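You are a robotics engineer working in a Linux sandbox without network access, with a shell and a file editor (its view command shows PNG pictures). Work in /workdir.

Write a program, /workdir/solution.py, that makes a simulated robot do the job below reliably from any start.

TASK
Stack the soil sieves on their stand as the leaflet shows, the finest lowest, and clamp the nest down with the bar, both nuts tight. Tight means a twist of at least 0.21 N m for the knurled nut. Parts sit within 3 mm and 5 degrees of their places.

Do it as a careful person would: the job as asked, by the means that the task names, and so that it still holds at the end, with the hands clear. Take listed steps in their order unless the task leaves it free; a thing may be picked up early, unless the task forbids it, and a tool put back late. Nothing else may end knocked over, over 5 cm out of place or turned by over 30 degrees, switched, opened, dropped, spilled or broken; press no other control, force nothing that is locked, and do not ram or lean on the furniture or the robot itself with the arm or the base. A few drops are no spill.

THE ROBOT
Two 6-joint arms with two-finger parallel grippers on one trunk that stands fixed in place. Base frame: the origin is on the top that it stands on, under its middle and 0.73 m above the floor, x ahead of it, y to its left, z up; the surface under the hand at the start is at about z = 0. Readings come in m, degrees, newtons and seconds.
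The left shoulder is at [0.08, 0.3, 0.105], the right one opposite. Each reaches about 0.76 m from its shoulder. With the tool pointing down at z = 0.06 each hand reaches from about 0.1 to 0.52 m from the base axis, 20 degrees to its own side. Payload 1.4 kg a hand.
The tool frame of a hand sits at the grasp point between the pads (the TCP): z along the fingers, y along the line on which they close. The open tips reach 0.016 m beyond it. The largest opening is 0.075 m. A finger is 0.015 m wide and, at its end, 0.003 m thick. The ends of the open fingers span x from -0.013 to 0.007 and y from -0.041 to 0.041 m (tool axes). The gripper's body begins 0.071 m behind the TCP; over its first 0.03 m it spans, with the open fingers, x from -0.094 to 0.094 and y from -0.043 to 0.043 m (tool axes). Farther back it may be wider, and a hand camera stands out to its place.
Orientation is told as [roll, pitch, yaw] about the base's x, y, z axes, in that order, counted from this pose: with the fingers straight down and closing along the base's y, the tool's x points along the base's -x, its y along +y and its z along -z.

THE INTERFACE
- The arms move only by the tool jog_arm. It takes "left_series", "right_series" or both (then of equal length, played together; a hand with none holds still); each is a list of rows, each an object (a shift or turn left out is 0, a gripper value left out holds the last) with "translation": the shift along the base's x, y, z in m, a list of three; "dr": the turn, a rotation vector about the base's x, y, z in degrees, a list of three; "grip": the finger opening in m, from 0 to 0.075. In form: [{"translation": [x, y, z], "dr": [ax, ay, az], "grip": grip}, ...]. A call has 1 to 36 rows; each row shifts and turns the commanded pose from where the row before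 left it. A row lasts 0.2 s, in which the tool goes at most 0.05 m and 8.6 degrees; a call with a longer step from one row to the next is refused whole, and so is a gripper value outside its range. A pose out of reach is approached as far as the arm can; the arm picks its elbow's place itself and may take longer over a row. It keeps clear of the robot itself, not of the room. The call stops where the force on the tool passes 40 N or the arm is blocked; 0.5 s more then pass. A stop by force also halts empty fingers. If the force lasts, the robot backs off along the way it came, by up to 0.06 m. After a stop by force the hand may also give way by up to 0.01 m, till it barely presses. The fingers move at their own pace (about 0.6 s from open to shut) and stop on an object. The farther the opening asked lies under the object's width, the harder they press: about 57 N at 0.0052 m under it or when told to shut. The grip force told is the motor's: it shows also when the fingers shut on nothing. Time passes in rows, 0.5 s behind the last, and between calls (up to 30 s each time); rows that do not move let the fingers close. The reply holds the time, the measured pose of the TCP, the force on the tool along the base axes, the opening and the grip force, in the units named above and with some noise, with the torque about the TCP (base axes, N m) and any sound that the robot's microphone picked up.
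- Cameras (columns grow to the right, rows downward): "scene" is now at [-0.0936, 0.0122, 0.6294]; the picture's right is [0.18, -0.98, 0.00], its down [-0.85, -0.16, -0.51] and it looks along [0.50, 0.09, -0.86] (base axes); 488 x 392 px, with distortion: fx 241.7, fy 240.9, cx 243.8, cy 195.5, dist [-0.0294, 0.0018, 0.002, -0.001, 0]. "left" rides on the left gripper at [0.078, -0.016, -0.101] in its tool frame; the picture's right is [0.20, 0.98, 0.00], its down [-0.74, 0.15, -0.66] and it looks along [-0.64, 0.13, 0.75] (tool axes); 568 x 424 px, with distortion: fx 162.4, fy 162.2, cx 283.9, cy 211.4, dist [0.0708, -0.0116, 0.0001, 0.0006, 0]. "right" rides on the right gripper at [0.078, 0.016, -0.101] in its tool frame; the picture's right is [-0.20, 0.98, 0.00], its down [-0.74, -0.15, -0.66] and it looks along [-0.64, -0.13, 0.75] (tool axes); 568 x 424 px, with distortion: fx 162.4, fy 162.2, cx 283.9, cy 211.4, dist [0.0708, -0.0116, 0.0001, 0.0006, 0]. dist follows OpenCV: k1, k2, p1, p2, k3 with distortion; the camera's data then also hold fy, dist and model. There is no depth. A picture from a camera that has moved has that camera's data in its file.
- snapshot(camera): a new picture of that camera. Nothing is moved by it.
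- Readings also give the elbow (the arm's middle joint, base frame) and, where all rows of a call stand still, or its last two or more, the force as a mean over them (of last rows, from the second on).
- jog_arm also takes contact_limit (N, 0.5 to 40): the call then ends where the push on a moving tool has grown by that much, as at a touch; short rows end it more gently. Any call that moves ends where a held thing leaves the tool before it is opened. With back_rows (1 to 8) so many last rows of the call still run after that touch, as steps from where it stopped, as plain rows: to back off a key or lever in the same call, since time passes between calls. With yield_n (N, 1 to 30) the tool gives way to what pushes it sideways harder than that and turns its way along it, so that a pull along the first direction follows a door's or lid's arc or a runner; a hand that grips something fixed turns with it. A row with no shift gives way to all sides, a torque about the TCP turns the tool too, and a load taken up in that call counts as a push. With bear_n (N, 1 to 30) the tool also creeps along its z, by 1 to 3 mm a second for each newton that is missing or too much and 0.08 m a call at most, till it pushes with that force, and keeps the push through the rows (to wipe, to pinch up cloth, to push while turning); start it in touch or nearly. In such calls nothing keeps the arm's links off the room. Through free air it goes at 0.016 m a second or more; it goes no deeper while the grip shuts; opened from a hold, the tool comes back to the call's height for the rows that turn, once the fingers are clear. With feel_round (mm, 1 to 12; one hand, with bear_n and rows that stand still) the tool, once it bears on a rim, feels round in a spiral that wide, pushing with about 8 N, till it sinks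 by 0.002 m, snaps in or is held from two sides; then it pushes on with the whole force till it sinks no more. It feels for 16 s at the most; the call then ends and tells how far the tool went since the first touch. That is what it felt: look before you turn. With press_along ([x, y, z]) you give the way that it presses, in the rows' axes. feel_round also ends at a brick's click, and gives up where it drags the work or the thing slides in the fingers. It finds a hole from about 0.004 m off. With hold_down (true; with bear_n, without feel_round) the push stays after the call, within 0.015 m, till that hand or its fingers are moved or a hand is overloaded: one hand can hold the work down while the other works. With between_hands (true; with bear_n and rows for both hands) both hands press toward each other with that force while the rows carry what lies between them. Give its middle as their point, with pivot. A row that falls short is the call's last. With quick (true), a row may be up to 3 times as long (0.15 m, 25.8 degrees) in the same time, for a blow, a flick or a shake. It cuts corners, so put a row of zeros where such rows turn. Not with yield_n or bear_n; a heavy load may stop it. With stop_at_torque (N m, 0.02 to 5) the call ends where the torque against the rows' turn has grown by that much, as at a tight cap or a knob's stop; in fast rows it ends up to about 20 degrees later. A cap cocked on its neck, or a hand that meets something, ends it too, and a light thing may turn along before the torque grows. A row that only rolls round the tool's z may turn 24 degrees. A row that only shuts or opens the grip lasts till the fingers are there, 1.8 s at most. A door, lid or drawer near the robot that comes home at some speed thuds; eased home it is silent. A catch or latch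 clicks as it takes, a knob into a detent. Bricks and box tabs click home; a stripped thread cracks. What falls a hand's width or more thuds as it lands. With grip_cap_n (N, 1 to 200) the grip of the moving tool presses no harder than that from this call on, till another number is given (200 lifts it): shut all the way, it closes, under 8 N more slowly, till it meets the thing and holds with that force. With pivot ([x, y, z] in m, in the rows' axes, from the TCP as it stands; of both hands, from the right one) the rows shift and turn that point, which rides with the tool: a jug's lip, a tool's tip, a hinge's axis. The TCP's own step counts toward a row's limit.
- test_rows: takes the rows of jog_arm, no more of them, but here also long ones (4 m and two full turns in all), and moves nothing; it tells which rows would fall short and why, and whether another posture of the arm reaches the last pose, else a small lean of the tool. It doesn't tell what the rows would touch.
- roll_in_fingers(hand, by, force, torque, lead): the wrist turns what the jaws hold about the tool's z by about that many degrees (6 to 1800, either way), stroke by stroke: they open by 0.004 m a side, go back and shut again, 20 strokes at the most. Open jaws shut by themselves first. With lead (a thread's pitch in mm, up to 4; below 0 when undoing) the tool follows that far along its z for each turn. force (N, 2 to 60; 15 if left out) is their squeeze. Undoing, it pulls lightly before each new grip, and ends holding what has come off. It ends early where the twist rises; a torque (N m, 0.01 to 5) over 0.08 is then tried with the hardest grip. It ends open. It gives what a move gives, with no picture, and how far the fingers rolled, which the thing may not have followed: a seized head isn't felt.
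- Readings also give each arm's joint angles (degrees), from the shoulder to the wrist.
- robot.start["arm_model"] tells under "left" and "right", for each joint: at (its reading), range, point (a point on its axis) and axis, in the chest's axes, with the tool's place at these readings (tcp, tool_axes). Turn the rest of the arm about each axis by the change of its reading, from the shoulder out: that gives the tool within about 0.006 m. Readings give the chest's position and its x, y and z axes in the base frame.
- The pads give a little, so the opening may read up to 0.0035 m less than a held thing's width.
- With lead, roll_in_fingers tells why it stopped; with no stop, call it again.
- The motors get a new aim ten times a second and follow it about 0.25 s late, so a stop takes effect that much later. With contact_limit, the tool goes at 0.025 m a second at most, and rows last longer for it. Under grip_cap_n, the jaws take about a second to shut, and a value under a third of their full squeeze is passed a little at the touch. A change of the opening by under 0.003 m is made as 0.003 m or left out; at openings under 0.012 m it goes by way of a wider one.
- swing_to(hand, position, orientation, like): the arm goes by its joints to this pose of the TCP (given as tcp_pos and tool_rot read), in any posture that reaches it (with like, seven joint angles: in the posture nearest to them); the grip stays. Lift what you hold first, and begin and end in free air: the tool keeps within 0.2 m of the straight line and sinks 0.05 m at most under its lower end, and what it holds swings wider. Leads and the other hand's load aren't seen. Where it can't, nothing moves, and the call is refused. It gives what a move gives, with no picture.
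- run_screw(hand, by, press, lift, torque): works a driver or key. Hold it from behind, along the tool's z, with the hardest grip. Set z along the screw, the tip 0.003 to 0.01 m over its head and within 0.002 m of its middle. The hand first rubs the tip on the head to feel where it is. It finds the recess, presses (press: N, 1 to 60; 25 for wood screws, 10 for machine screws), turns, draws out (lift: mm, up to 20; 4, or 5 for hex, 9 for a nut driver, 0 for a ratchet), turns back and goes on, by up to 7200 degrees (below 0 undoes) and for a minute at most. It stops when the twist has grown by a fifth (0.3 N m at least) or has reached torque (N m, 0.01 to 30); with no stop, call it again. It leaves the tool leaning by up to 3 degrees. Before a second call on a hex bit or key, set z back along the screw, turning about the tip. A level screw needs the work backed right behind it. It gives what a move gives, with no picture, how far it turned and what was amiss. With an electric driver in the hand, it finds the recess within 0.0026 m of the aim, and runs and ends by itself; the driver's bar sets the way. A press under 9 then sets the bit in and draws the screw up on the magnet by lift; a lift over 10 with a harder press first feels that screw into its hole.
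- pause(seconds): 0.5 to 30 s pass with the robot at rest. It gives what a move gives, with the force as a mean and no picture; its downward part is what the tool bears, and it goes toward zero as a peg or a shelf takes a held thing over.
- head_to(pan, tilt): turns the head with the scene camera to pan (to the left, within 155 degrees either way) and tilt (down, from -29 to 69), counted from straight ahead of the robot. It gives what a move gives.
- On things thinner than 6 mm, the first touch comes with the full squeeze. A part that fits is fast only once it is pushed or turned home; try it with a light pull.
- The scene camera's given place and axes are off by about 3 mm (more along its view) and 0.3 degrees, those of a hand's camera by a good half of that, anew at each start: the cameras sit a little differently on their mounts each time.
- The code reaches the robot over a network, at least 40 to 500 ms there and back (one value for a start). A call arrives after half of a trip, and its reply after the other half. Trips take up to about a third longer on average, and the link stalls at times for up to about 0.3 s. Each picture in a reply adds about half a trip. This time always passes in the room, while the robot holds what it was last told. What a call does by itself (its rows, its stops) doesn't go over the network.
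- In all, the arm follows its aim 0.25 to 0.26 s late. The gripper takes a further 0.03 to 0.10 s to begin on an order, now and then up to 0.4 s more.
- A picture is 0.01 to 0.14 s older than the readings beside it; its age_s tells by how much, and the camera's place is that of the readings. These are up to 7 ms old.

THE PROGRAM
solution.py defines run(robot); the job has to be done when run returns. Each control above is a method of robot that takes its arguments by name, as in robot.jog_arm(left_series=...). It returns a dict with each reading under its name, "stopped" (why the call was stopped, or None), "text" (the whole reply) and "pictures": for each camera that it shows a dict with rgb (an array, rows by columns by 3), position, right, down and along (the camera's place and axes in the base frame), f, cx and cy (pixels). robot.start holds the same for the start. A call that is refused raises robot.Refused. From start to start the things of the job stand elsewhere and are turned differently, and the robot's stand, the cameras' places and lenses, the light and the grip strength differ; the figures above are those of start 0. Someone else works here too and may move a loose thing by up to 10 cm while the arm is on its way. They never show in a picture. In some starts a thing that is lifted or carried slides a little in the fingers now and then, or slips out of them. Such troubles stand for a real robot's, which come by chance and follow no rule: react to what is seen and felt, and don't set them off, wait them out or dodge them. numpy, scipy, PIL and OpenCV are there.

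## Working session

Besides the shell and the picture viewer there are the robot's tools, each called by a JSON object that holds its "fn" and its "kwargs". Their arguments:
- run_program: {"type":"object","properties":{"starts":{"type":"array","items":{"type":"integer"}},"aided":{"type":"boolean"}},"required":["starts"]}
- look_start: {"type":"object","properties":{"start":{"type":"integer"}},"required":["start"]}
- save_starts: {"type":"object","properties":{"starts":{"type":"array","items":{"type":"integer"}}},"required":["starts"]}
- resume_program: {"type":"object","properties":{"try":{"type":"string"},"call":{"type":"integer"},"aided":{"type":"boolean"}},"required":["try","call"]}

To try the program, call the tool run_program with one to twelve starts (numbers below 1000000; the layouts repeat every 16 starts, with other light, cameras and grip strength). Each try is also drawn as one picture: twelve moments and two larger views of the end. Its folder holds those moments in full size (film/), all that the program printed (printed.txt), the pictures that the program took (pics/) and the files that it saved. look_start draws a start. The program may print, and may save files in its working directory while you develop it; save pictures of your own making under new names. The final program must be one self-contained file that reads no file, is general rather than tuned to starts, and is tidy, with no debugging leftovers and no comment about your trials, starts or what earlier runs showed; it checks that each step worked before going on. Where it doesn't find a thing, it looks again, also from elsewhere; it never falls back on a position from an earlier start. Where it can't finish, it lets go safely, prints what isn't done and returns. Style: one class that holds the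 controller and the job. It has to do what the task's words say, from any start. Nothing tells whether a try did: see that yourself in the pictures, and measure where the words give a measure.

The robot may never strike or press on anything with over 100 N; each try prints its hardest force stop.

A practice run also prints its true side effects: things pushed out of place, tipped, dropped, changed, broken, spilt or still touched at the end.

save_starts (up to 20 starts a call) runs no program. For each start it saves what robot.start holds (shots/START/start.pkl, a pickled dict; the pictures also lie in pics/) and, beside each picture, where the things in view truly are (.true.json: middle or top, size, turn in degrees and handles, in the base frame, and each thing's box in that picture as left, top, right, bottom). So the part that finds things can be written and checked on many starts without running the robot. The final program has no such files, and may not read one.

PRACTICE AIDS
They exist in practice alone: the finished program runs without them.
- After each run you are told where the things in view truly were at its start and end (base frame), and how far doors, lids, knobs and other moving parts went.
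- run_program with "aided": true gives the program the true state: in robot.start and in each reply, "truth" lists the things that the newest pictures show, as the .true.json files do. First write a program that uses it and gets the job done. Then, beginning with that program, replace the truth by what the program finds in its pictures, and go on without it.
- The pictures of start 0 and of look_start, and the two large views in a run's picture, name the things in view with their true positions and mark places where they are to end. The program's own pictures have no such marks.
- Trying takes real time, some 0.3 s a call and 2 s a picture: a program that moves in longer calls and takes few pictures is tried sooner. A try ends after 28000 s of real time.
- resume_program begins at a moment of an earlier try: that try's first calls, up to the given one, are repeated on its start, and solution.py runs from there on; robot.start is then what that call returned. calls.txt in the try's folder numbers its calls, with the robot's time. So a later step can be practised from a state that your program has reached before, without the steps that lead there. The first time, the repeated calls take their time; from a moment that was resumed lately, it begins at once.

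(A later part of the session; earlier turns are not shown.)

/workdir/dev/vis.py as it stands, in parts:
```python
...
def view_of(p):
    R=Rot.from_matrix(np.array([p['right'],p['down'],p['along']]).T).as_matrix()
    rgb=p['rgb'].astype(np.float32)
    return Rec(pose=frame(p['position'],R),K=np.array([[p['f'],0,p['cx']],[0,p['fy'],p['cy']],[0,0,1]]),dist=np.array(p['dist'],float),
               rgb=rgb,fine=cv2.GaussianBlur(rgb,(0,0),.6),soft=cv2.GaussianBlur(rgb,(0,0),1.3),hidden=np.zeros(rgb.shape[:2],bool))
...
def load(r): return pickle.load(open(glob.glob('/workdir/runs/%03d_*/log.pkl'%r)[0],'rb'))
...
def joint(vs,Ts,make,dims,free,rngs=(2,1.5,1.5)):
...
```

```bash
mkdir -p /workdir/src; cd /workdir/src
cat > a_model.py <<'E'
"""Stacks the soil sieves on their stand and clamps the nest with the bar and the two nuts.

Things are found by matching drawings of them with the pictures. Each sighting feeds a Kalman filter
that holds the places of the things and the errors of the arms' readings. Lengths are in metres and
angles in degrees; a pose is a 4 x 4 matrix, and most helpers also take whole stacks of poses.
"""
from itertools import product
from types import SimpleNamespace as Rec

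import cv2
import numpy as np
from numpy.linalg import inv, norm
from scipy.sparse.csgraph import dijkstra
from scipy.spatial.transform import Rotation

# ---------------------------------------------------------------------------------------- geometry

X, Y, Z = range(3)


def shift(x=0.0, y=0.0, z=0.0):
    offset = np.stack(np.broadcast_arrays(x, y, z), -1)
    pose = np.zeros(offset.shape[:-1] + (4, 4)) + np.eye(4)
    pose[..., :3, 3] = offset
    return pose


def turn(axis, degrees):
    angle, i, j = np.radians(degrees), (axis + 1) % 3, (axis + 2) % 3
    pose = np.zeros(np.shape(angle) + (4, 4)) + np.eye(4)
    pose[..., i, i] = pose[..., j, j] = np.cos(angle)
    pose[..., j, i], pose[..., i, j] = np.sin(angle), -np.sin(angle)
    return pose


def frame(position, rotation):
    pose = shift(*position)
    pose[:3, :3] = rotation.as_matrix()
    return pose


def carry(pose, points):
    return np.asarray(points) @ np.swapaxes(pose[..., :3, :3], -1, -2) + pose[..., None, :3, 3]


def gap(pose, origin):
    """The shift and the rotation vector (in radians) that lead from origin to pose."""
    return np.r_[pose[:3, 3] - origin[:3, 3], Rotation.from_matrix(pose[:3, :3] @ origin[:3, :3].T).as_rotvec()]


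def stepped(pose, step):
    """The pose after a step as gap tells it."""
    return frame(pose[:3, 3] + step[:3], Rotation.from_rotvec(step[3:]) * Rotation.from_matrix(pose[:3, :3]))


def between(start, end, count):
    return np.array([stepped(start, gap(end, start) * share) for share in np.linspace(0, 1, count + 1)])


def spread(metres, degrees):
    """The covariance of a pose that is uncertain by so much."""
    return np.diag([metres ** 2] * 3 + [np.radians(degrees) ** 2] * 3)


def heading(pose):
    return np.degrees(np.arctan2(pose[..., 1, 0], pose[..., 0, 0]))


def lean(pose):
    return np.degrees(np.arccos(np.clip(pose[..., 2, 2], -1, 1)))


# ----------------------------------------------------------------------------------------- the arms

SIDE = {'left': 1, 'right': -1}
LOWEST = np.array([-148, -88, 2, -88, -88, -118])
HIGHEST = np.array([148, 118, 175, 88, 88, 118])
DOWN = turn(Y, 180)
WRIST_TO_TCP = shift(.044, 0, .1663)


def shoulder(hand):
    return np.array([.06, .3 * SIDE[hand], .105])


def links(hand, q):
    """The poses of upper arm, forearm, wrist and tool at the joint angles q."""
    upper = shift(*shoulder(hand)) @ turn(Z, q[..., 0]) @ shift(x=.02) @ turn(Y, q[..., 1])
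    fore = upper @ shift(z=.264) @ turn(Y, q[..., 2] - 90)
    wrist = fore @ shift(.245, 0, .06) @ turn(Y, q[..., 3] - 90)
    return upper, fore, wrist, wrist @ shift(z=-.074) @ turn(X, q[..., 4]) @ turn(Z, q[..., 5]) @ DOWN @ WRIST_TO_TCP


def forward(hand, q):
    return links(hand, q)[-1]


def backward(hand, tool):
    """The joint angles for a pose of the tool; they are NaN where it is out of reach."""
    x, y, z = np.moveaxis((tool @ inv(WRIST_TO_TCP))[..., :3, 3] - shoulder(hand), -1, 0)
    yaw = np.arctan2(y, x)
    wrist = turn(Z, -np.degrees(yaw)) @ tool @ DOWN
    pitch = np.arctan2(wrist[..., 0, 2], wrist[..., 2, 2])
    out, up = np.hypot(x, y) - .02 + .074 * np.sin(pitch), z + .074 * np.cos(pitch)
    span, upper, fore = np.hypot(out, up), .264, np.hypot(.245, .06)
    with np.errstate(invalid='ignore'):
        lift = np.arctan2(out, up) - np.arccos((upper ** 2 + span ** 2 - fore ** 2) / (2 * upper * span))
        bend = np.arccos((span ** 2 - upper ** 2 - fore ** 2) / (2 * upper * fore)) + np.arctan2(.06, .245)
    swing, roll = np.arcsin(np.clip(-wrist[..., 1, 2], -1, 1)), np.arctan2(wrist[..., 1, 0], wrist[..., 1, 1])
    return np.degrees(np.stack([yaw, lift, bend, pitch - lift - bend + np.pi, swing, roll], -1))


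def leeway(q):
    """How far the joints stay from their limits and from the stretched arm."""
    return np.nan_to_num(np.minimum(np.minimum(q - LOWEST, HIGHEST - q).min(-1), q[..., 2] - 22), nan=-99)


def weight_on(q):
    """The relative torque that gravity puts on each joint."""
    upper, fore, wrist = np.moveaxis(np.radians(np.cumsum(q[..., 1:4], -1) - [0, 104, 180]), -1, 0)
    swing = np.radians(q[..., 4])
    hand = -np.sin(wrist) * (.3 + .7 * np.cos(swing))
    return np.stack([0 * hand, np.sin(upper) + .7 * np.cos(fore) + .3 * hand, np.cos(fore) + .4 * hand, hand,
                     -np.sin(swing) * np.cos(wrist), 0 * hand], -1)


def pointing(azimuth, tilt):
    """The tool leaning so that its fingers point towards azimuth; they close along a level line."""
    return turn(Z, azimuth) @ turn(Y, -np.asarray(tilt)) @ DOWN


def beads(*strings):
    """Spheres (x, y, z, radius), from strings of them given by the first, the last and their number."""
    return np.vstack([np.linspace(*string) for string in strings])


ARM_SPHERES = (beads(((0, 0, .03, .05), (0, 0, .264, .05), 5)),
               beads(((.04, 0, .06, .045), (.245, 0, .06, .045), 5)),
               beads(((.02, 0, -.04, .035), (.075, 0, -.074, .035), 2), ((-.015, 0, -.074, .03), (.04, 0, -.074, .035), 2)))
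HAND_SPHERES = beads(*[((-.002, y, z, .013), (-.085, y, z, .013), 6) for y in (-.029, 0, .029) for z in (-.061, -.077)],
                     ((-.044, 0, -.105, .032), (-.044, 0, -.17, .035), 3), ((-.01, 0, -.12, .015), (.06, 0, -.115, .015), 4))
FINGER_SPHERES = beads(((.004, .001, .009, .004), (.001, .011, -.04, .011), 6),
                       ((-.004, .001, .012, .004), (-.024, .003, -.017, .006), 4),
                       ((-.016, .007, -.03, .009), (-.05, .01, -.045, .011), 3),
                       ((-.038, .006, -.03, .007), (-.084, .011, -.055, .011), 4))
FINGER_SECTIONS = ((.012, .003, .008, -.004), (.016, .003, -.002, -.005), (-.015, .0075, .009, -.028),
                   (-.056, .026, .009, -.095), (-.07, .026, .01, -.097))


def hand_spheres(hand, opening):
    """The fingers' spheres and those of the rest of the hand, in the tool's frame."""
    finger = FINGER_SPHERES + [0, opening / 2, 0, 0]
    return np.vstack([finger, finger * [1, -1, 1, 1]]), np.vstack([HAND_SPHERES, [.088, -.018 * SIDE[hand], -.11, .023]])


def placed_spheres(pose, spheres):
    centres = carry(pose, spheres[:, :3])
    return np.concatenate([centres, np.broadcast_to(spheres[:, 3:], centres.shape[:-1] + (1,))], -1)


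# --------------------------------------------------------------------------------------- the things

PLATE_TOP, ROD_OFFSET, ROD_TOP = .012, .078, .191
RIM_RADIUS, SPIGOT, BAR_HEIGHT, NUT_HEIGHT = .05, .007, .016, .02
SIEVES = ('blue', 'green', 'yellow', 'red')

# Red, green and blue as they look where the table is 140, 140, 140.
COLOURS = dict(table=(140, 140, 140), plate=(215, 210, 195), black=(48, 48, 48), hole=(10, 10, 10),
               steel=(160, 162, 157), pan=(210, 208, 200), lid=(225, 222, 210), mesh=(135, 133, 128),
               blue=(35, 70, 160), green=(25, 110, 50), yellow=(200, 165, 30), red=(170, 40, 35),
               paper=(215, 205, 195), card=(130, 85, 45))


def lathe(profile, materials, x=0.0):
    """The faces of a round body with a profile of (radius, height) corners."""
    materials = materials.split() * len(profile)
    return [('wall' if a[0] == b[0] else 'disc', (x, 0.0), a, b, material)
            for a, b, material in zip(profile, profile[1:], materials)]


def block(low, high, material):
    return [('box', (0.0, 0.0), low, high, material)]


def raised(faces, x, y, z):
    """The same faces at another place."""
    return [(kind, xy, tuple(np.add(a, (x, y, z))), tuple(np.add(b, (x, y, z))), material) if kind == 'box' else
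            (kind, (xy[0] + x, xy[1] + y), (a[0], a[1] + z), (b[0], b[1] + z), material)
            for kind, xy, a, b, material in faces]


def post(radius, bottom, top, x=0.0):
    return shift(x, 0, (bottom + top) / 2), np.array([radius, (top - bottom) / 2])


def slab(low, high):
    return shift(*np.add(low, high) / 2), np.subtract(high, low) / 2


def catalogue():
    """For each kind of thing the faces that it shows, the solids that it fills and the turns to seek it in."""
    def kind(faces, solids, yaws=(0,), rest=np.eye(4)):
        return Rec(faces=faces, solids=solids, yaws=list(yaws), rest=rest)

    spigot = [(.0469, 0), (.0469, SPIGOT), (RIM_RADIUS, SPIGOT)]
    stand = block((-.1, -.0675, .001), (.1, .0675, PLATE_TOP), 'plate')
    stand += lathe([(.053, PLATE_TOP), (.053, .0205), (.057, .0205), (.057, PLATE_TOP)], 'black')
    bar = block((-.096, -.019, 0), (.096, .019, BAR_HEIGHT), 'steel')
    bar += lathe([(.0125, BAR_HEIGHT + 1e-5), (0, BAR_HEIGHT + 1e-5)], 'steel')
    for x in (-ROD_OFFSET, ROD_OFFSET):
        stand += lathe([(.004, .02), (.004, ROD_TOP), (0, ROD_TOP)], 'steel', x)
        bar += lathe([(.0049, BAR_HEIGHT + 1e-5), (0, BAR_HEIGHT + 1e-5)], 'black', x)
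    kinds = {colour: kind(lathe(spigot + [(RIM_RADIUS, .035), (.0475, .035), (.0475, .01), (.0433, .01), (0, .01)],
                                f'{colour} ' * 6 + 'mesh'), [post(RIM_RADIUS, 0, .035)]) for colour in SIEVES}
    return dict(
        kinds,
        stand=kind(stand, [slab((-.1, -.0675, 0), (.1, .0675, PLATE_TOP)), post(.057, 0, .0205),
                           post(.004, 0, ROD_TOP, -ROD_OFFSET), post(.004, 0, ROD_TOP, ROD_OFFSET)], range(0, 180, 12)),
        pan=kind(lathe([(RIM_RADIUS, 0), (RIM_RADIUS, .03), (.0475, .03), (.0475, .0035), (0, .0035)], 'pan'),
                 [post(RIM_RADIUS, 0, .03)]),
        lid=kind(lathe(spigot + [(RIM_RADIUS, .011), (.0105, .011), (.0105, .033), (0, .033)], 'lid ' * 4 + 'black ' * 2),
                 [post(RIM_RADIUS, 0, .011), post(.0105, .011, .033)]),
        bar=kind(bar, [slab((-.096, -.019, 0), (.096, .019, BAR_HEIGHT))], range(0, 180, 6)),
        nut=kind(lathe([(.01, 0), (.01, .006), (.016, .006), (.016, NUT_HEIGHT), (.004, NUT_HEIGHT), (0, NUT_HEIGHT)],
                       'black ' * 4 + 'hole'), [post(.016, 0, NUT_HEIGHT)]),
        leaflet=kind(block((0, -.21, 0), (.002, .21, .305), 'paper'),
                     [slab((0, -.21, 0), (.004, .21, .305)), slab((0, -.19, 0), (.15, .19, .25))], (-6, 0, 6), turn(Y, 30)),
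        packet=kind(block((-.055, -.08, 0), (.055, .06, .05), 'paper') + block((-.055, .06, 0), (.055, .08, .05), 'card'),
                    [slab((-.055, -.08, 0), (.055, .08, .05))], range(0, 360, 20)))


KINDS = catalogue()
ROOM = [slab((-1, -1, -.1), (1, 1, 0)), slab((.745, -1, 0), (1, 1, 1)), post(.06, 0, .08), slab((-.2, -.03, 0), (.03, .03, .8))]
ROOM += [(shift(*shoulder(hand)[:2]) @ pose, size) for hand in SIDE
         for pose, size in (slab((-.035, -.1, 0), (.035, .1, .01)), post(.05, 0, .1))]


def distance(spheres, solids):
    """The least distance between spheres and solids, which are cylinders or boxes with their half sizes."""
    least = np.full(spheres.shape[:-2], 1.0)
    for pose, size in solids:
        local = abs((spheres[..., :3] - pose[:3, 3]) @ pose[:3, :3])
        if len(size) == 2:
            local = np.stack([np.hypot(local[..., 0], local[..., 1]), local[..., 2]], -1)
        excess = local - size
        signed = norm(np.maximum(excess, 0), axis=-1) + np.minimum(excess.max(-1), 0)
        least = np.minimum(least, (signed - spheres[..., 3]).min(-1))
    return least


def cover(solids):
    """Small spheres over the top and the bottom of solids."""
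    spheres = []
    for pose, size in solids:
        half = size[[0, -2]]
        points = np.array(list(product(*[np.linspace(-h, h, int(h / .009) + 2) for h in half], (-size[-1], size[-1]))))
        if len(size) == 2:
            points[:, :2] *= (abs(points[:, :2]).max(1) / np.maximum(norm(points[:, :2], axis=1), 1e-9))[:, None]
        spheres.append(np.c_[carry(pose, points), np.zeros(len(points))])
    return np.vstack(spheres)


E
cat > b_vision.py <<'E'
# ------------------------------------------------------------------------------------------- vision

def view_of(picture):
    rgb = picture['rgb'].astype(np.float32)
    axes = Rotation.from_matrix(np.array([picture['right'], picture['down'], picture['along']]).T)
    return Rec(pose=frame(picture['position'], axes), dist=np.array(picture['dist'], float),
               lens=np.array([[picture['f'], 0, picture['cx']], [0, picture['fy'], picture['cy']], [0, 0, 1]]),
               fine=cv2.GaussianBlur(rgb, (0, 0), .6), soft=cv2.GaussianBlur(rgb, (0, 0), 1.3),
               hidden=np.zeros(rgb.shape[:2], np.uint8))


def project(view, points):
    depth = np.maximum(points[..., 2], 1e-3)
    x, y = points[..., 0] / depth, points[..., 1] / depth
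    r = np.minimum(x * x + y * y, 5)
    k1, k2, p1, p2, k3 = view.dist
    k = 1 + r * (k1 + r * (k2 + r * k3))
    return np.stack([view.lens[0, 0] * (x * k + 2 * p1 * x * y + p2 * (r + 2 * x * x)) + view.lens[0, 2],
                     view.lens[1, 1] * (y * k + p1 * (r + 2 * y * y) + 2 * p2 * x * y) + view.lens[1, 2]], -1)


def rays(view, pixels):
    flat = cv2.undistortPointsIter(pixels.reshape(-1, 1, 2), view.lens, view.dist, None, None, (3, 20, 1e-9))[:, 0]
    return np.c_[flat, np.ones(len(flat))]


def sample(image, pixels):
    pixels = pixels.astype(np.float32)
    return cv2.remap(image, pixels[..., 0], pixels[..., 1], cv2.INTER_LINEAR, borderMode=cv2.BORDER_REPLICATE)


def in_sight(view, points):
    """Which of these points lie in the picture and not behind the robot."""
    pixels, size = project(view, points), np.array(view.hidden.shape[::-1])
    column, row = np.moveaxis(np.clip(pixels, 0, size - 1).astype(int), -1, 0)
    return (pixels > 3).all(-1) & (pixels < size - 4).all(-1) & (points[..., 2] > .01) & (view.hidden[row, column] == 0)


def hide(view, corners):
    """Marks the part of the picture that a convex piece of the robot covers."""
    outline = cv2.convexHull(np.clip(project(view, corners), -4000, 4000).round().astype(np.int32))
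    cv2.fillConvexPoly(view.hidden, outline, 1)
    cv2.polylines(view.hidden, [outline], True, 1, 7)


def cast(bodies, directions):
    """For rays from the camera: how far they go, and the colour, the face and whether it is bare metal."""
    count = len(directions)
    seen = Rec(depth=np.full(count, 9.), colour=np.tile(np.array(COLOURS['table'], float), (count, 1)),
               face=np.full(count, -1), metal=np.zeros(count, bool))

    def hit(depth, valid, material, shade, face):
        valid = valid & (depth > 0) & (depth < seen.depth)
        if valid.any():
            seen.depth[valid], seen.face[valid], seen.metal[valid] = depth[valid], face, material == 'steel'
            seen.colour[valid] = np.multiply(COLOURS[material], shade)

    number = 0
    with np.errstate(all='ignore'):
        for faces, pose in bodies:
            eye, way = inv(pose)[:3, 3], directions @ pose[:3, :3]
            level = (way[:, :2] ** 2).sum(1)
            for kind, xy, a, b, material in faces:
                number += 3
                off = eye[:2] - xy
                if kind == 'disc':
                    depth = (a[1] - eye[2]) / way[:, 2]
                    radius = np.hypot(*(off + depth[:, None] * way[:, :2]).T)
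                    hit(depth, (radius - a[0]) * (radius - b[0]) <= 0, material, 1, number)
                elif kind == 'wall':
                    along = way[:, :2] @ off
                    root = np.sqrt(along ** 2 - level * (off @ off - a[0] ** 2))
                    for side, depth in enumerate([(-along - root) / level, (root - along) / level]):
                        height = eye[2] + depth * way[:, 2]
                        hit(depth, (height - a[1]) * (height - b[1]) <= 0, material, (.85, .75)[side], number + side)
                else:
                    low, high = (a - eye) / way, (b - eye) / way
                    entries = np.minimum(low, high)
                    depth = entries.max(1)
                    for axis, shade in enumerate((.8, .8, 1)):
                        hit(depth, (depth < np.maximum(low, high).min(1)) & (entries[:, axis] == depth), material, shade, number + axis)
    return seen


def edge_points(faces, eye, pitch):
    """Points on the edges and silhouettes of faces, about pitch radians apart, and the edges' directions."""
    points, ways, circles = [], [], set()

    def count(length, place, least):
        return int(np.clip(length / (pitch * norm(place - eye)), least, 120))

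    def line(a, b):
        a, b = np.array(a, float), np.array(b, float)
        n = count(norm(b - a), (a + b) / 2, 1)
        points.append(a + (np.arange(n)[:, None] + .5) / n * (b - a))
        ways.append(np.tile((b - a) / norm(b - a), (n, 1)))

    for kind, xy, a, b, _ in faces:
        if kind == 'box':
            for corner, axis in product(product(*zip(a, b)), range(3)):
                if corner[axis] == a[axis]:
                    line(corner, np.where(np.arange(3) == axis, b, corner))
            continue
        for radius, height in (a, b):
            if radius > 0 and (xy, radius, height) not in circles:
                circles.add((xy, radius, height))
                t = np.linspace(0, 2 * np.pi, count(2 * np.pi * radius, np.array([*xy, height]), 10), endpoint=False)
                points.append(np.c_[radius * np.cos(t), radius * np.sin(t), 0 * t] + [*xy, height])
                ways.append(np.c_[-np.sin(t), np.cos(t), 0 * t])
        if kind == 'wall':
            off = eye[:2] - xy
            for t in np.arctan2(off[1], off[0]) + np.arccos(min(1, a[0] / norm(off))) * np.array([-1, 1]):
                foot = xy + a[0] * np.array([np.cos(t), np.sin(t)])
                line([*foot, a[1]], [*foot, b[1]])
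    return np.vstack(points), np.vstack(ways)


def outline(view, faces, pose, others, spacing=3):
    """The edges that the picture should show of a thing, each with the change of colour across it."""
    points, ways = edge_points(faces, inv(pose)[:3, 3], spacing / view.lens[0, 0])
    shown = in_sight(view, carry(pose, points))
    if shown.sum() < 8:
        return None
    points, ways = points[shown], ways[shown]
    places = carry(pose, points)
    pixels, ranges = project(view, places), norm(places, axis=1)
    normals = (project(view, carry(pose, points + 1e-4 * ways)) - pixels) @ [[0, 1], [-1, 0]]
    normals /= np.maximum(norm(normals, axis=1), 1e-12)[:, None]
    seen = cast([(faces, pose), *others],
                np.vstack([places / ranges[:, None], rays(view, np.vstack([pixels + .6 * normals, pixels - .6 * normals]))]))
    on, ahead, behind = np.arange(3 * len(points)).reshape(3, -1)
    change = seen.colour[ahead] - seen.colour[behind]
    chroma = change - change.mean(1, keepdims=True)
    coloured = norm(chroma, axis=1) > 45
    metal = (seen.metal[ahead] | seen.metal[behind]) & (norm(change, axis=1) < 120) & ~coloured
    keep = (seen.depth[on] > ranges - .0006) & (seen.face[ahead] != seen.face[behind]) & (metal | (norm(change, axis=1) > 20))
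    if keep.sum() < 8:
        return None
    change[coloured], change[metal] = chroma[coloured], 23
    contrast = norm(change[keep], axis=1)
    return Rec(points=points[keep], pixels=pixels[keep], normals=normals[keep], metal=metal[keep],
               change=change[keep] / contrast[:, None], weight=np.clip(contrast / 80, .3, 1))


def nearest_edges(view, edges, reach):
    """How many pixels off each expected edge the picture has one, and how sure that is."""
    offsets = np.arange(-reach - 1, reach + 1.01, .25)
    profile = (sample(view.fine, edges.pixels[:, None] + offsets[:, None] * edges.normals[:, None]) * edges.change[:, None]).sum(2)
    slope, offsets = profile[:, 4:] - profile[:, :-4], offsets[3:-3]
    slope = np.where(edges.metal[:, None], abs(slope), slope)
    before, here, after = slope[:, :-2], slope[:, 1:-1], slope[:, 2:]
    merit = ((here >= after) & (here > before)) * np.clip(here, 0, 30) * np.exp(-.5 * (offsets / (.6 * reach)) ** 2)
    best = np.arange(len(merit)), merit.argmax(1)
    offset = offsets[best[1]] + .125 * (before - after)[best] / np.minimum((before - 2 * here + after)[best], -1e-6)
    sure = np.clip((here[best] - 3) / 12, 0, 1) * (merit[best] > 0)
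    return np.where(sure > 0, offset, 0), sure


def refine(view, faces, pose, guess, covariance, others):
    """Draws a pose onto the nearest edges of the picture."""
    prior = inv(covariance)
    for reach in (3, 2, 1.5):
        edges = outline(view, faces, pose, others)
        if edges is None:
            return None
        offset, sure = nearest_edges(view, edges, reach)
        goal = edges.pixels + offset[:, None] * edges.normals
        for _ in range(4):
            places = carry(pose, edges.points)
            pixels = project(view, places)
            miss = ((goal - pixels) * edges.normals).sum(1)
            slope = ((project(view, places + 1e-5 * np.eye(3)[:, None]) - pixels) * edges.normals).sum(2).T / 1e-5
            slope = np.c_[slope, np.cross(places - pose[:3, 3], slope)]
            weight = 2 * sure * edges.weight / (1 + (miss / (.3 * reach)) ** 2)
            information = slope.T @ (slope * weight[:, None])
            pose = stepped(pose, np.linalg.solve(information + prior, slope.T @ (weight * miss) - prior @ gap(pose, guess)))
    return Rec(pose=pose, information=information, surprise=gap(pose, guess) @ prior @ gap(pose, guess),
               score=np.average(sure * np.exp(-miss ** 2), weights=edges.weight), evidence=edges.weight.sum())


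def fit(view, faces, guess, covariance, others=()):
    """The pose before the camera in which the faces best match the picture, or None if they are out of sight."""
    edges = outline(view, faces, guess, others, 5)
    if edges is None:
        return None
    random, root = np.random.default_rng(0), np.linalg.cholesky(covariance)
    few = random.permutation(len(edges.points))[:160]
    arms, across, weight = edges.points[few] @ guess[:3, :3].T, 1.5 * edges.normals[few], edges.weight[few]

    def merit(draws):
        steps = draws @ root.T
        turned = arms @ Rotation.from_rotvec(steps[:, 3:]).as_matrix().transpose(0, 2, 1)
        pixels = project(view, turned + (guess[:3, 3] + steps[:, :3])[:, None])
        slope = ((sample(view.soft, pixels + across) - sample(view.soft, pixels - across)) * edges.change[few]).sum(2)
        slope = np.where(edges.metal[few], .6 * abs(slope), slope)
        return np.tanh(slope / (40 * weight)) @ weight / weight.sum() - .003 * (draws ** 2).sum(1)

    draws = np.vstack([np.zeros(6), 1.1 * random.normal(size=(1200, 6))])
    draws = draws[np.argsort(-merit(draws))[:20]]
    for scale in (.5, .35, .25, .18, .12, .08, .05):
        nearby = draws[:, None] + scale * random.normal(size=(len(draws), 25, 6)) * (np.arange(25) > 0)[:, None]
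        draws = nearby[np.arange(len(draws)), merit(nearby.reshape(-1, 6)).reshape(len(draws), -1).argmax(1)]
    fits = [refine(view, faces, stepped(guess, root @ draw), guess, covariance, others)
            for draw in draws[np.argsort(-merit(draws))[[0, 3]]]]
    return max(filter(None, fits), key=lambda found: found.score - .003 * found.surprise, default=None)


CELL = .003
GRID = np.stack(np.meshgrid(np.arange(-.15, 1.0, CELL), np.arange(-.95, .95, CELL), 0, indexing='ij'), -1)[:, :, 0]
ON_TABLE = (GRID[..., 0] > -.05) & (GRID[..., 0] < .73) & (GRID[..., 1] > -.69) & (GRID[..., 1] < .66)


def top_view(view, eye, known):
    """The picture laid onto the table top, as its difference from the bare table, with the known things left out."""
    points = carry(inv(eye), GRID)
    image, valid = sample(view.fine, project(view, points)), in_sight(view, points) & (GRID[..., 0] < .74)
    if known:
        coarse = points[::2, ::2]
        taken = (cast(known, coarse.reshape(-1, 3)).face >= 0).reshape(coarse.shape[:2]).astype(np.uint8)
        valid &= cv2.resize(cv2.dilate(taken, np.ones((3, 3))), valid.shape[::-1]) == 0
    small, usable = image[::4, ::4], (valid & ON_TABLE)[::4, ::4]
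    if usable.sum() < 30:
        return Rec(image=0 * image, valid=0 * valid)
    table = overall = np.median(small[usable], 0) + 1
    for tolerance, blur in ((.15, 12), (.1, 8), (.07, 6)):
        bare = (usable * np.exp(-((small / table - 1) ** 2).mean(2) / tolerance ** 2)).astype(np.float32)[..., None]
        table = ((cv2.GaussianBlur(small * bare, (0, 0), blur) + 1e-3 * overall)
                 / (cv2.GaussianBlur(bare, (0, 0), blur)[..., None] + 1e-3))
    return Rec(image=(image / cv2.resize(table, valid.shape[::-1]) - 1) * valid[..., None], valid=valid)


def spot(top, eye, kind, low, high):
    """The places between the corners low and high that look most like a thing: (merit, x, y, yaw), best first."""
    half = int(max(norm(pose[:2, 3]) + norm(size[:-1]) for pose, size in kind.solids) / CELL) + 14
    tile = int(np.clip(eye[2, 3] * .2 / CELL, 10, 40))
    pad = half + tile
    image = cv2.copyMakeBorder(top.image.astype(np.float32), *[pad] * 4, cv2.BORDER_CONSTANT)
    valid = np.pad(top.valid, pad).astype(np.float32)
    power = (image ** 2).sum(2)
    window = GRID[:2 * half + 1, :2 * half + 1] - GRID[half, half]
    first, last = ((np.array([low, high]) - GRID[0, 0, :2]) / CELL).astype(int)
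    found = []
    for i, j in product(range(first[0], last[0], tile), range(first[1], last[1], tile)):
        area = np.s_[i + tile:i + 2 * pad, j + tile:j + 2 * pad]
        if power[area].sum() < 1:
            continue
        middle = GRID[0, 0] + CELL * np.array([i + tile // 2, j + tile // 2, 0])
        directions = carry(inv(eye), window + middle).reshape(-1, 3)
        for yaw in kind.yaws:
            seen = cast([(kind.faces, inv(eye) @ shift(*middle) @ turn(Z, yaw) @ kind.rest)], directions)
            body = (seen.face >= 0).reshape(window.shape[:2]).astype(np.float32)
            model = seen.colour.reshape(window.shape) / COLOURS['table'] - 1
            model -= (.3 * cv2.GaussianBlur(body, (0, 0), 3) * (1 - body))[..., None]
            mask = cv2.dilate(body, cv2.getStructuringElement(cv2.MORPH_ELLIPSE, (9, 9)))
            model = cv2.GaussianBlur(model.astype(np.float32), (0, 0), .8) * mask[..., None]
            energy = (model ** 2).sum(2)
            shared, there, expected = (cv2.matchTemplate(a[area], b, cv2.TM_CCORR) for a, b in
                                       ((image, model), (power, mask), (valid, energy)))
            merit = 2 * shared / (there + .7 * expected + .3 * energy.sum() + 1e-6)
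            cell = np.unravel_index(merit.argmax(), merit.shape)
            found.append((merit[cell], *(GRID[0, 0, :2] + CELL * np.add((i, j), cell)), yaw))
    best = []
    for candidate in sorted(found, reverse=True):
        if all(norm(np.subtract(candidate[1:3], other[1:3])) > .025 for other in best):
            best.append(candidate)
    return best[:3]


E
cd ../dev; cat > lib.py <<'E'
import glob,pickle,json,sys,time
for f in sorted(glob.glob('/workdir/src/[a-z]_*.py')): exec(compile(open(f).read(),f,'exec'))
np.set_printoptions(precision=4,suppress=True,linewidth=170)
NAME={'blue sieve':'blue','green sieve':'green','yellow sieve':'yellow','red sieve':'red','clamp bar':'bar','knurled nut':'nut','sieve leaflet':'leaflet','sieve lid':'lid','sieve pan':'pan','sieve stand':'stand','soil bag packet':'packet'}
def truth(s):
    T={}
    for k in (s%16,s%16+16):
      for c in ['scene','left','right']:
        for t in json.load(open(f'/workdir/shots/{k}/pics/000_{c}.true.json'))['things']: T[(NAME[t['name']],tuple(np.round(t['centre'],2)))]=t
    out=[]
    for (n,_),t in T.items():
        x,y,_=t['centre'];yaw=t['yaw']
        if n in('leaflet','packet'): yaw+=90
        W=shift(x,y)@turn(Z,yaw)
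        if n=='leaflet': W=W@shift(x=-.092)
        out.append((n,W))
    return out
def start(s): return pickle.load(open(f'/workdir/shots/{s}/start.pkl','rb'))
E
cat > t.py <<'E'
from lib import *
# colours relative to the table, per material and face kind
from collections import defaultdict
acc=defaultdict(list)
for s in range(32):
    st=start(s);v=view_of(st['pictures']['scene']);eye=v.pose
    for h in SIDE:
        q=backward(h,frame(st[h+'_tcp_pos'],Rotation.from_euler('xyz',st[h+'_tool_rot'],degrees=True))@DOWN)
        L=links(h,q);S=np.vstack([placed_spheres(a,b) for a,b in zip(L,[*ARM_SPHERES,np.vstack(hand_spheres(h,.075))])])
        for c in S:
            p=carry(inv(eye),c[None,:3]);uv=project(v,p)[0];cv2.circle(v.hidden,tuple(uv.astype(int).tolist()),int(v.lens[0,0]*c[3]/p[0,2]*1.15+3),1,-1)
    top=top_view(v,eye,[])
    if s in(0,7,9,20): acc['im'].append(np.clip((top.image+1)*128,0,255).astype(np.uint8)[::-1,::-1])
    pts=carry(inv(eye),GRID).reshape(-1,3)
    for n,W in truth(s):
        k=KINDS[n];G=inv(eye)@W@k.rest
        f=fit(v,k.faces,G,spread(.003,.5))
        if not f: continue
        acc['score '+n].append([f.score,f.evidence])
        near=np.flatnonzero(((norm(GRID[...,:2]-W[:2,3],axis=2)<.25)&top.valid).ravel())
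        seen=cast([(k.faces,f.pose)],pts[near]);I=(top.image.reshape(-1,3)[near]+1)*140
        for fc in np.unique(seen.face):
            m=seen.face==fc
            if fc>=0 and m.sum()>6: acc[(n,int(fc),tuple(seen.colour[m][0].round().astype(int).tolist()))].append(np.r_[np.median(I[m],0),m.sum()])
ims=acc.pop('im');cv2.imwrite('sheet.png',np.vstack([np.hstack(ims[:2]),np.hstack(ims[2:])])[:,:,::-1])
for k in sorted(acc,key=str):
    a=np.array(acc[k]);print(k,len(a),np.median(a,0).round(2 if type(k)==str else 0),np.percentile(a,10,0).round(2) if type(k)==str else a.std(0)[:3].round())
E
OMP_NUM_THREADS=1 python3 t.py
```

```text
('bar', 12, (48, 48, 48)) 15 [104. 103.  97.   8.] [13. 13. 14.]
('bar', 3, (128, 130, 126)) 21 [97. 98. 97. 39.] [12. 12. 12.]
('bar', 4, (128, 130, 126)) 24 [ 96.  98.  98. 130.] [14. 14. 13.]
('bar', 5, (160, 162, 157)) 26 [149. 149. 145. 372.] [6. 6. 6.]
('bar', 6, (160, 162, 157)) 14 [74. 73. 72. 58.] [10.  9. 10.]
('bar', 9, (48, 48, 48)) 15 [109. 107. 102.   8.] [13. 13. 14.]
('blue', 12, (35, 70, 160)) 26 [ 69.  79. 113.  64.] [ 8. 10. 15.]
('blue', 16, (26, 52, 120)) 26 [ 33.  54. 104. 162.] [ 6.  8. 16.]
('blue', 18, (35, 70, 160)) 26 [43. 57. 89. 40.] [ 9. 11. 16.]
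('blue', 21, (135, 133, 128)) 26 [107. 107. 117. 392.] [17. 16. 16.]
('blue', 3, (30, 60, 136)) 17 [46. 54. 76. 14.] [13. 15. 19.]
('blue', 9, (30, 60, 136)) 26 [ 43.  56.  92. 178.] [18. 16. 20.]
('green', 12, (25, 110, 50)) 24 [63. 85. 67. 50.] [12. 16. 13.]
('green', 16, (19, 82, 38)) 24 [ 32.  73.  43. 141.] [ 6. 10.  6.]
('green', 18, (25, 110, 50)) 24 [41. 68. 45. 31.] [8. 9. 7.]
('green', 21, (135, 133, 128)) 24 [ 90.  96.  87. 317.] [15. 14. 14.]
('green', 3, (21, 94, 42)) 14 [56. 70. 59. 12.] [12. 14. 13.]
('green', 9, (21, 94, 42)) 24 [ 47.  78.  55. 152.] [23. 20. 21.]
('leaflet', 3, (172, 164, 156)) 32 [ 201.  197.  196. 9692.] [6. 5. 5.]
('lid', 12, (225, 222, 210)) 32 [211. 205. 196. 831.] [13. 13. 13.]
('lid', 15, (41, 41, 41)) 30 [66. 63. 58. 30.] [9. 9. 8.]
('lid', 18, (48, 48, 48)) 30 [55. 53. 52. 43.] [9. 8. 6.]
('lid', 3, (191, 189, 178)) 3 [142. 138. 134.   8.] [7. 8. 7.]
('lid', 9, (191, 189, 178)) 32 [161. 157. 153.  20.] [14. 14. 14.]
('nut', 12, (48, 48, 48)) 48 [42. 42. 42. 88.] [5. 5. 5.]
('nut', 15, (10, 10, 10)) 17 [30. 31. 29.  7.] [4. 3. 4.]
('nut', 9, (41, 41, 41)) 49 [40. 38. 37. 50.] [9. 9. 9.]
('packet', 3, (172, 164, 156)) 9 [173. 167. 164. 457.] [12. 13. 15.]
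('packet', 5, (215, 205, 195)) 13 [209. 206. 201. 696.] [27. 34. 41.]
('packet', 6, (104, 68, 36)) 6 [ 98.  75.  51. 126.] [6. 3. 2.]
('packet', 7, (104, 68, 36)) 10 [135. 132. 129. 518.] [5. 6. 7.]
('packet', 8, (130, 85, 45)) 10 [124.  96.  67. 220.] [2. 4. 7.]
('pan', 10, (158, 156, 150)) 30 [171. 164. 158. 301.] [22. 21. 21.]
('pan', 12, (210, 208, 200)) 30 [184. 178. 169. 568.] [18. 17. 16.]
('pan', 3, (178, 177, 170)) 30 [160. 154. 148. 275.] [15. 14. 14.]
('pan', 6, (210, 208, 200)) 30 [171. 167. 163.  93.] [15. 14. 14.]
('red', 12, (170, 40, 35)) 32 [137.  78.  75.  95.] [8. 6. 6.]
('red', 16, (128, 30, 26)) 32 [130.  40.  35. 202.] [18.  7.  7.]
('red', 18, (170, 40, 35)) 32 [119.  52.  48.  73.] [17. 10. 10.]
('red', 21, (135, 133, 128)) 32 [128. 116. 112. 602.] [11. 10. 10.]
('red', 3, (144, 34, 30)) 4 [109.  80.  77.  12.] [11.  9.  9.]
('red', 9, (144, 34, 30)) 32 [131.  66.  63. 164.] [10. 11. 11.]
('stand', 12, (41, 41, 41)) 32 [93. 88. 79. 60.] [10. 10.  9.]
('stand', 15, (136, 138, 133)) 32 [137. 132. 124. 172.] [6. 5. 4.]
('stand', 18, (160, 162, 157)) 20 [162. 159. 154.  12.] [15. 14. 14.]
('stand', 21, (136, 138, 133)) 32 [132. 129. 122. 168.] [6. 5. 5.]
('stand', 24, (160, 162, 157)) 18 [155. 151. 139.  11.] [26. 24. 25.]
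('stand', 3, (172, 168, 156)) 22 [153. 148. 139.  75.] [6. 6. 5.]
('stand', 4, (172, 168, 156)) 20 [149. 145. 136. 136.] [7. 7. 6.]
('stand', 5, (215, 210, 195)) 32 [ 193.  185.  175. 2695.] [6. 6. 5.]
('stand', 7, (36, 36, 36)) 32 [84. 81. 71. 85.] [11. 11. 10.]
('stand', 9, (48, 48, 48)) 32 [ 88.  82.  73. 161.] [11. 11. 10.]
('yellow', 12, (200, 165, 30)) 32 [163. 145.  85.  95.] [13. 11.  6.]
('yellow', 16, (150, 124, 22)) 32 [162. 133.  32. 282.] [15. 12.  5.]
('yellow', 18, (200, 165, 30)) 32 [144. 121.  51.  67.] [14. 12.  6.]
('yellow', 21, (135, 133, 128)) 32 [137. 129. 112. 530.] [11. 11. 11.]
('yellow', 3, (170, 140, 26)) 28 [128. 115.  78.  18.] [11. 11. 13.]
('yellow', 9, (170, 140, 26)) 32 [162. 141.  77. 252.] [13. 11. 12.]
score bar 26 [ 0.81 25.93] [ 0.71 10.46]
score blue 26 [ 0.63 56.96] [ 0.47 27.59]
score green 24 [ 0.29 31.47] [ 0.21 18.16]
score leaflet 32 [ 0.87 64.89] [ 0.83 57.14]
score lid 32 [ 0.92 69.13] [ 0.89 63.44]
score nut 49 [ 0.8  21.23] [ 0.66 17.1 ]
score packet 13 [ 0.34 14.25] [ 0.12 11.31]
score pan 30 [ 0.6  56.38] [ 0.5  49.73]
score red 32 [ 0.74 96.93] [ 0.6  84.51]
score stand 32 [  0.79 244.75] [  0.78 218.01]
score yellow 32 [ 0.68 99.15] [ 0.62 85.01]
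```

View /workdir/dev/sheet.png

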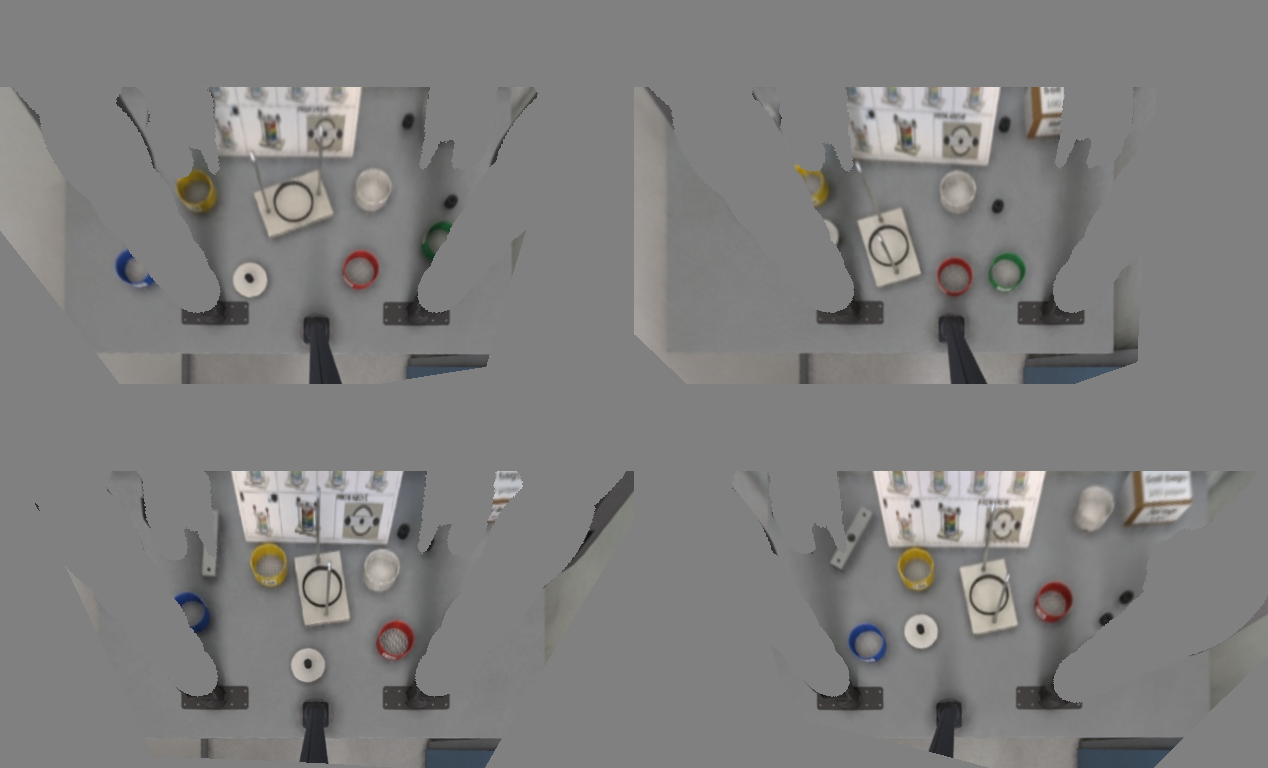

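```bash
cd /workdir/dev; cat >> lib.py <<'E'
def loadlog(pat): return pickle.load(open(glob.glob(f'/workdir/runs/{pat}/log.pkl')[0],'rb'))
def tcp_of(o,h): return frame(o[h+'_tcp_pos'],Rotation.from_euler('xyz',o[h+'_tool_rot'],degrees=True))@DOWN
def oldview(L,i):
    h,p=list(L[i][2]['pictures'].items())[0];v=view_of(p);v.name=h;v.rgb=p['rgb'];o=L[i][2]['last']
    if h!='scene':
        T=inv(v.pose)@tcp_of(o,h);w=o[h+'_gripper_width']
        for s in(-1,1):
            for part in(FINGER_SECTIONS[:3],FINGER_SECTIONS[2:]): hide(v,carry(T,[(x,s*(w/2+y),z) for z,t,a,b in part for x in(a,b) for y in(0,t)]))
        hide(v,carry(T,list(product((.01,-.097),(-.045,.045),(-.064,-.09)))));hide(v,carry(T,list(product((-.015,-.05),(-.03,.03),(-.09,-.17)))))
    return v
def armcov(T0,mm=6,deg=3.5):
    A=np.eye(6);a=T0[:3,3]-[0,-.008,.126];A[:3,3:]=-np.cross(np.eye(3),a);return A@spread(mm/1e3,deg)@A.T
def sheet(ims,cols=4,name='sheet.png'):
    H=max(i.shape[0] for i in ims);W=max(i.shape[1] for i in ims)
    ims=[np.pad(i,((0,H-i.shape[0]),(0,W-i.shape[1]),(0,0))) for i in ims]
    while len(ims)%cols: ims.append(ims[0]*0)
    cv2.imwrite('/workdir/dev/'+name,np.vstack([np.hstack(ims[i:i+cols]) for i in range(0,len(ims),cols)])[:,:,::-1])
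def crop(rgb,uv,O=400,dots=True,flip=True,pad=20):
    c=(uv.min(0)+uv.max(0))/2;S=(uv.max(0)-uv.min(0)).max()+pad;k=O/S*(-1 if flip else 1)
    im=cv2.warpAffine(rgb,np.array([[k,0,O/2-k*c[0]],[0,k,O/2-k*c[1]]]),(O,O),flags=cv2.INTER_CUBIC)
    if dots:
        for a in uv: cv2.circle(im,tuple(np.round(O/2+k*(a-c)).astype(int).tolist()),1,(255,0,255),-1)
    return im
E
cat > t.py <<'E'
from lib import *
from collections import defaultdict
acc=defaultdict(list);ims=defaultdict(list)
for run,s in (('004*',6),('005*',6),('006_start2',2),('006_start9',9),('006_start13',13)):
  L=loadlog(run);TR=truth(s)
  for i,l in enumerate(L):
    if l[0]!='snapshot' or l[1]['camera']=='scene' or (run[2]=='6' and i%6>1): continue
    v=oldview(L,i);H,W=v.hidden.shape;uv=np.stack(np.meshgrid(np.arange(W),np.arange(H)),-1).astype(float)
    D=None
    for n,Wd in TR:
        k=KINDS[n];G=inv(v.pose)@Wd@k.rest
        if norm(G[:3,3])>.24 or n in('leaflet','packet') or G[2,3]<.08: continue
        f=fit(v,k.faces,G,armcov(G))
        if not f or f.evidence<25: continue
        acc['score '+n].append([f.score,f.evidence])
        if f.score<.4: continue
        if D is None: D=rays(v,uv)
        seen=cast([(k.faces,f.pose)],D);F=np.where(v.hidden,-2,seen.face.reshape(H,W));body=(F>=0).astype(np.uint8)
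        ring=(cv2.dilate(body,np.ones((61,61)))>0)&(cv2.dilate(body,np.ones((31,31)))==0)&(F==-1);tab=np.median(v.fine[ring],0)
        ims[n].append((f.evidence,crop(v.rgb,outline(v,k.faces,f.pose,()).pixels,300,False)))
        for fc in np.unique(F):
            m=cv2.erode((F==fc).astype(np.uint8),np.ones((2,2)))>0
            if fc>=0 and m.sum()>6: acc[(n,int(fc),tuple(seen.colour[m.ravel()][0].round().astype(int).tolist()))].append(np.r_[np.median(v.fine[m],0)/tab*140,m.sum()])
for k in sorted(acc,key=str):
    a=np.array(acc[k]);print(k,len(a),np.median(a,0).round(2 if type(k)==str else 0),np.percentile(a,10,0).round(2) if type(k)==str else a.std(0)[:3].round())
sheet([x[1] for n in ims for x in sorted(ims[n],key=lambda a:-a[0])[:2]],6)
E
OMP_NUM_THREADS=1 python3 t.py
```

```text
('bar', 12, (48, 48, 48)) 2 [52. 52. 48. 44.] [4. 4. 4.]
('bar', 3, (128, 130, 126)) 1 [105. 105. 103.  96.] [0. 0. 0.]
('bar', 4, (128, 130, 126)) 3 [ 114.  115.  117. 2956.] [4. 5. 5.]
('bar', 5, (160, 162, 157)) 3 [ 175.  174.  169. 4722.] [15. 15. 14.]
('bar', 6, (160, 162, 157)) 3 [ 85.  86.  87. 570.] [6. 7. 7.]
('bar', 9, (48, 48, 48)) 3 [53. 53. 51. 59.] [3. 3. 2.]
('blue', 12, (35, 70, 160)) 3 [ 59.  82. 144. 675.] [ 6.  8. 13.]
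('blue', 16, (26, 52, 120)) 3 [  29.   49.  101. 2464.] [ 6. 12. 24.]
('blue', 18, (35, 70, 160)) 3 [ 18.  36.  80. 703.] [ 2.  7. 21.]
('blue', 21, (135, 133, 128)) 3 [ 108.  106.  106. 9721.] [13. 12. 12.]
('blue', 9, (30, 60, 136)) 2 [  63.   81.  130. 1396.] [17. 14. 12.]
('green', 12, (25, 110, 50)) 1 [ 57. 122.  75. 981.] [0. 0. 0.]
('green', 16, (19, 82, 38)) 1 [  33.   67.   40. 3579.] [0. 0. 0.]
('green', 18, (25, 110, 50)) 1 [ 15.  37.  18. 930.] [0. 0. 0.]
('green', 21, (135, 133, 128)) 1 [ 114.  113.  107. 7973.] [0. 0. 0.]
('green', 9, (21, 94, 42)) 1 [ 51.  79.  57. 526.] [0. 0. 0.]
('lid', 12, (225, 222, 210)) 6 [  223.   215.   207. 10350.] [10. 11. 13.]
('lid', 15, (41, 41, 41)) 5 [ 54.  52.  50. 165.] [3. 3. 3.]
('lid', 18, (48, 48, 48)) 5 [ 52.  51.  52. 540.] [3. 3. 4.]
('lid', 9, (191, 189, 178)) 1 [107. 105. 104.  12.] [0. 0. 0.]
('nut', 12, (48, 48, 48)) 5 [ 51.  50.  50. 722.] [7. 7. 7.]
('nut', 15, (10, 10, 10)) 5 [ 7.  8.  7. 36.] [3. 3. 3.]
('nut', 9, (41, 41, 41)) 5 [ 38.  38.  38. 313.] [7. 6. 6.]
('pan', 10, (158, 156, 150)) 2 [ 160.  152.  145. 2776.] [14. 13. 16.]
('pan', 12, (210, 208, 200)) 2 [ 185.  177.  172. 3348.] [ 9.  9. 12.]
('pan', 3, (178, 177, 170)) 2 [ 176.  169.  166. 4044.] [11. 11.  9.]
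('pan', 6, (210, 208, 200)) 2 [226. 217. 215. 360.] [6. 6. 3.]
('red', 12, (170, 40, 35)) 4 [179.  66.  61. 887.] [8. 2. 3.]
('red', 16, (128, 30, 26)) 4 [ 116.   37.   33. 2771.] [14.  3.  3.]
('red', 18, (170, 40, 35)) 4 [ 64.  16.  13. 822.] [12.  4.  3.]
('red', 21, (135, 133, 128)) 4 [ 124.  116.  111. 7330.] [5. 4. 4.]
('red', 9, (144, 34, 30)) 4 [173.  88.  86. 544.] [20. 24. 25.]
('yellow', 12, (200, 165, 30)) 4 [196. 168.  63.  88.] [24. 19. 13.]
('yellow', 16, (150, 124, 22)) 4 [ 148.  118.   25. 1090.] [19. 16.  3.]
('yellow', 18, (200, 165, 30)) 2 [ 91.  73.  14. 372.] [26. 21.  6.]
('yellow', 21, (135, 133, 128)) 4 [ 155.  145.  123. 1639.] [20. 16. 12.]
('yellow', 3, (170, 140, 26)) 2 [101.  86.  32. 156.] [3. 3. 7.]
('yellow', 9, (170, 140, 26)) 4 [ 180.  152.   44. 1540.] [11. 11. 12.]
score bar 3 [  0.75 118.57] [ 0.74 87.49]
score blue 3 [  0.59 132.42] [  0.57 108.14]
score green 2 [  0.42 112.27] [ 0.38 66.3 ]
score lid 6 [  0.88 123.98] [ 0.82 79.  ]
score nut 5 [ 0.92 52.23] [ 0.79 38.23]
score pan 2 [  0.7  176.48] [  0.69 123.57]
score red 4 [  0.66 285.49] [  0.6 251.4]
score yellow 4 [  0.69 208.44] [  0.65 159.52]
```

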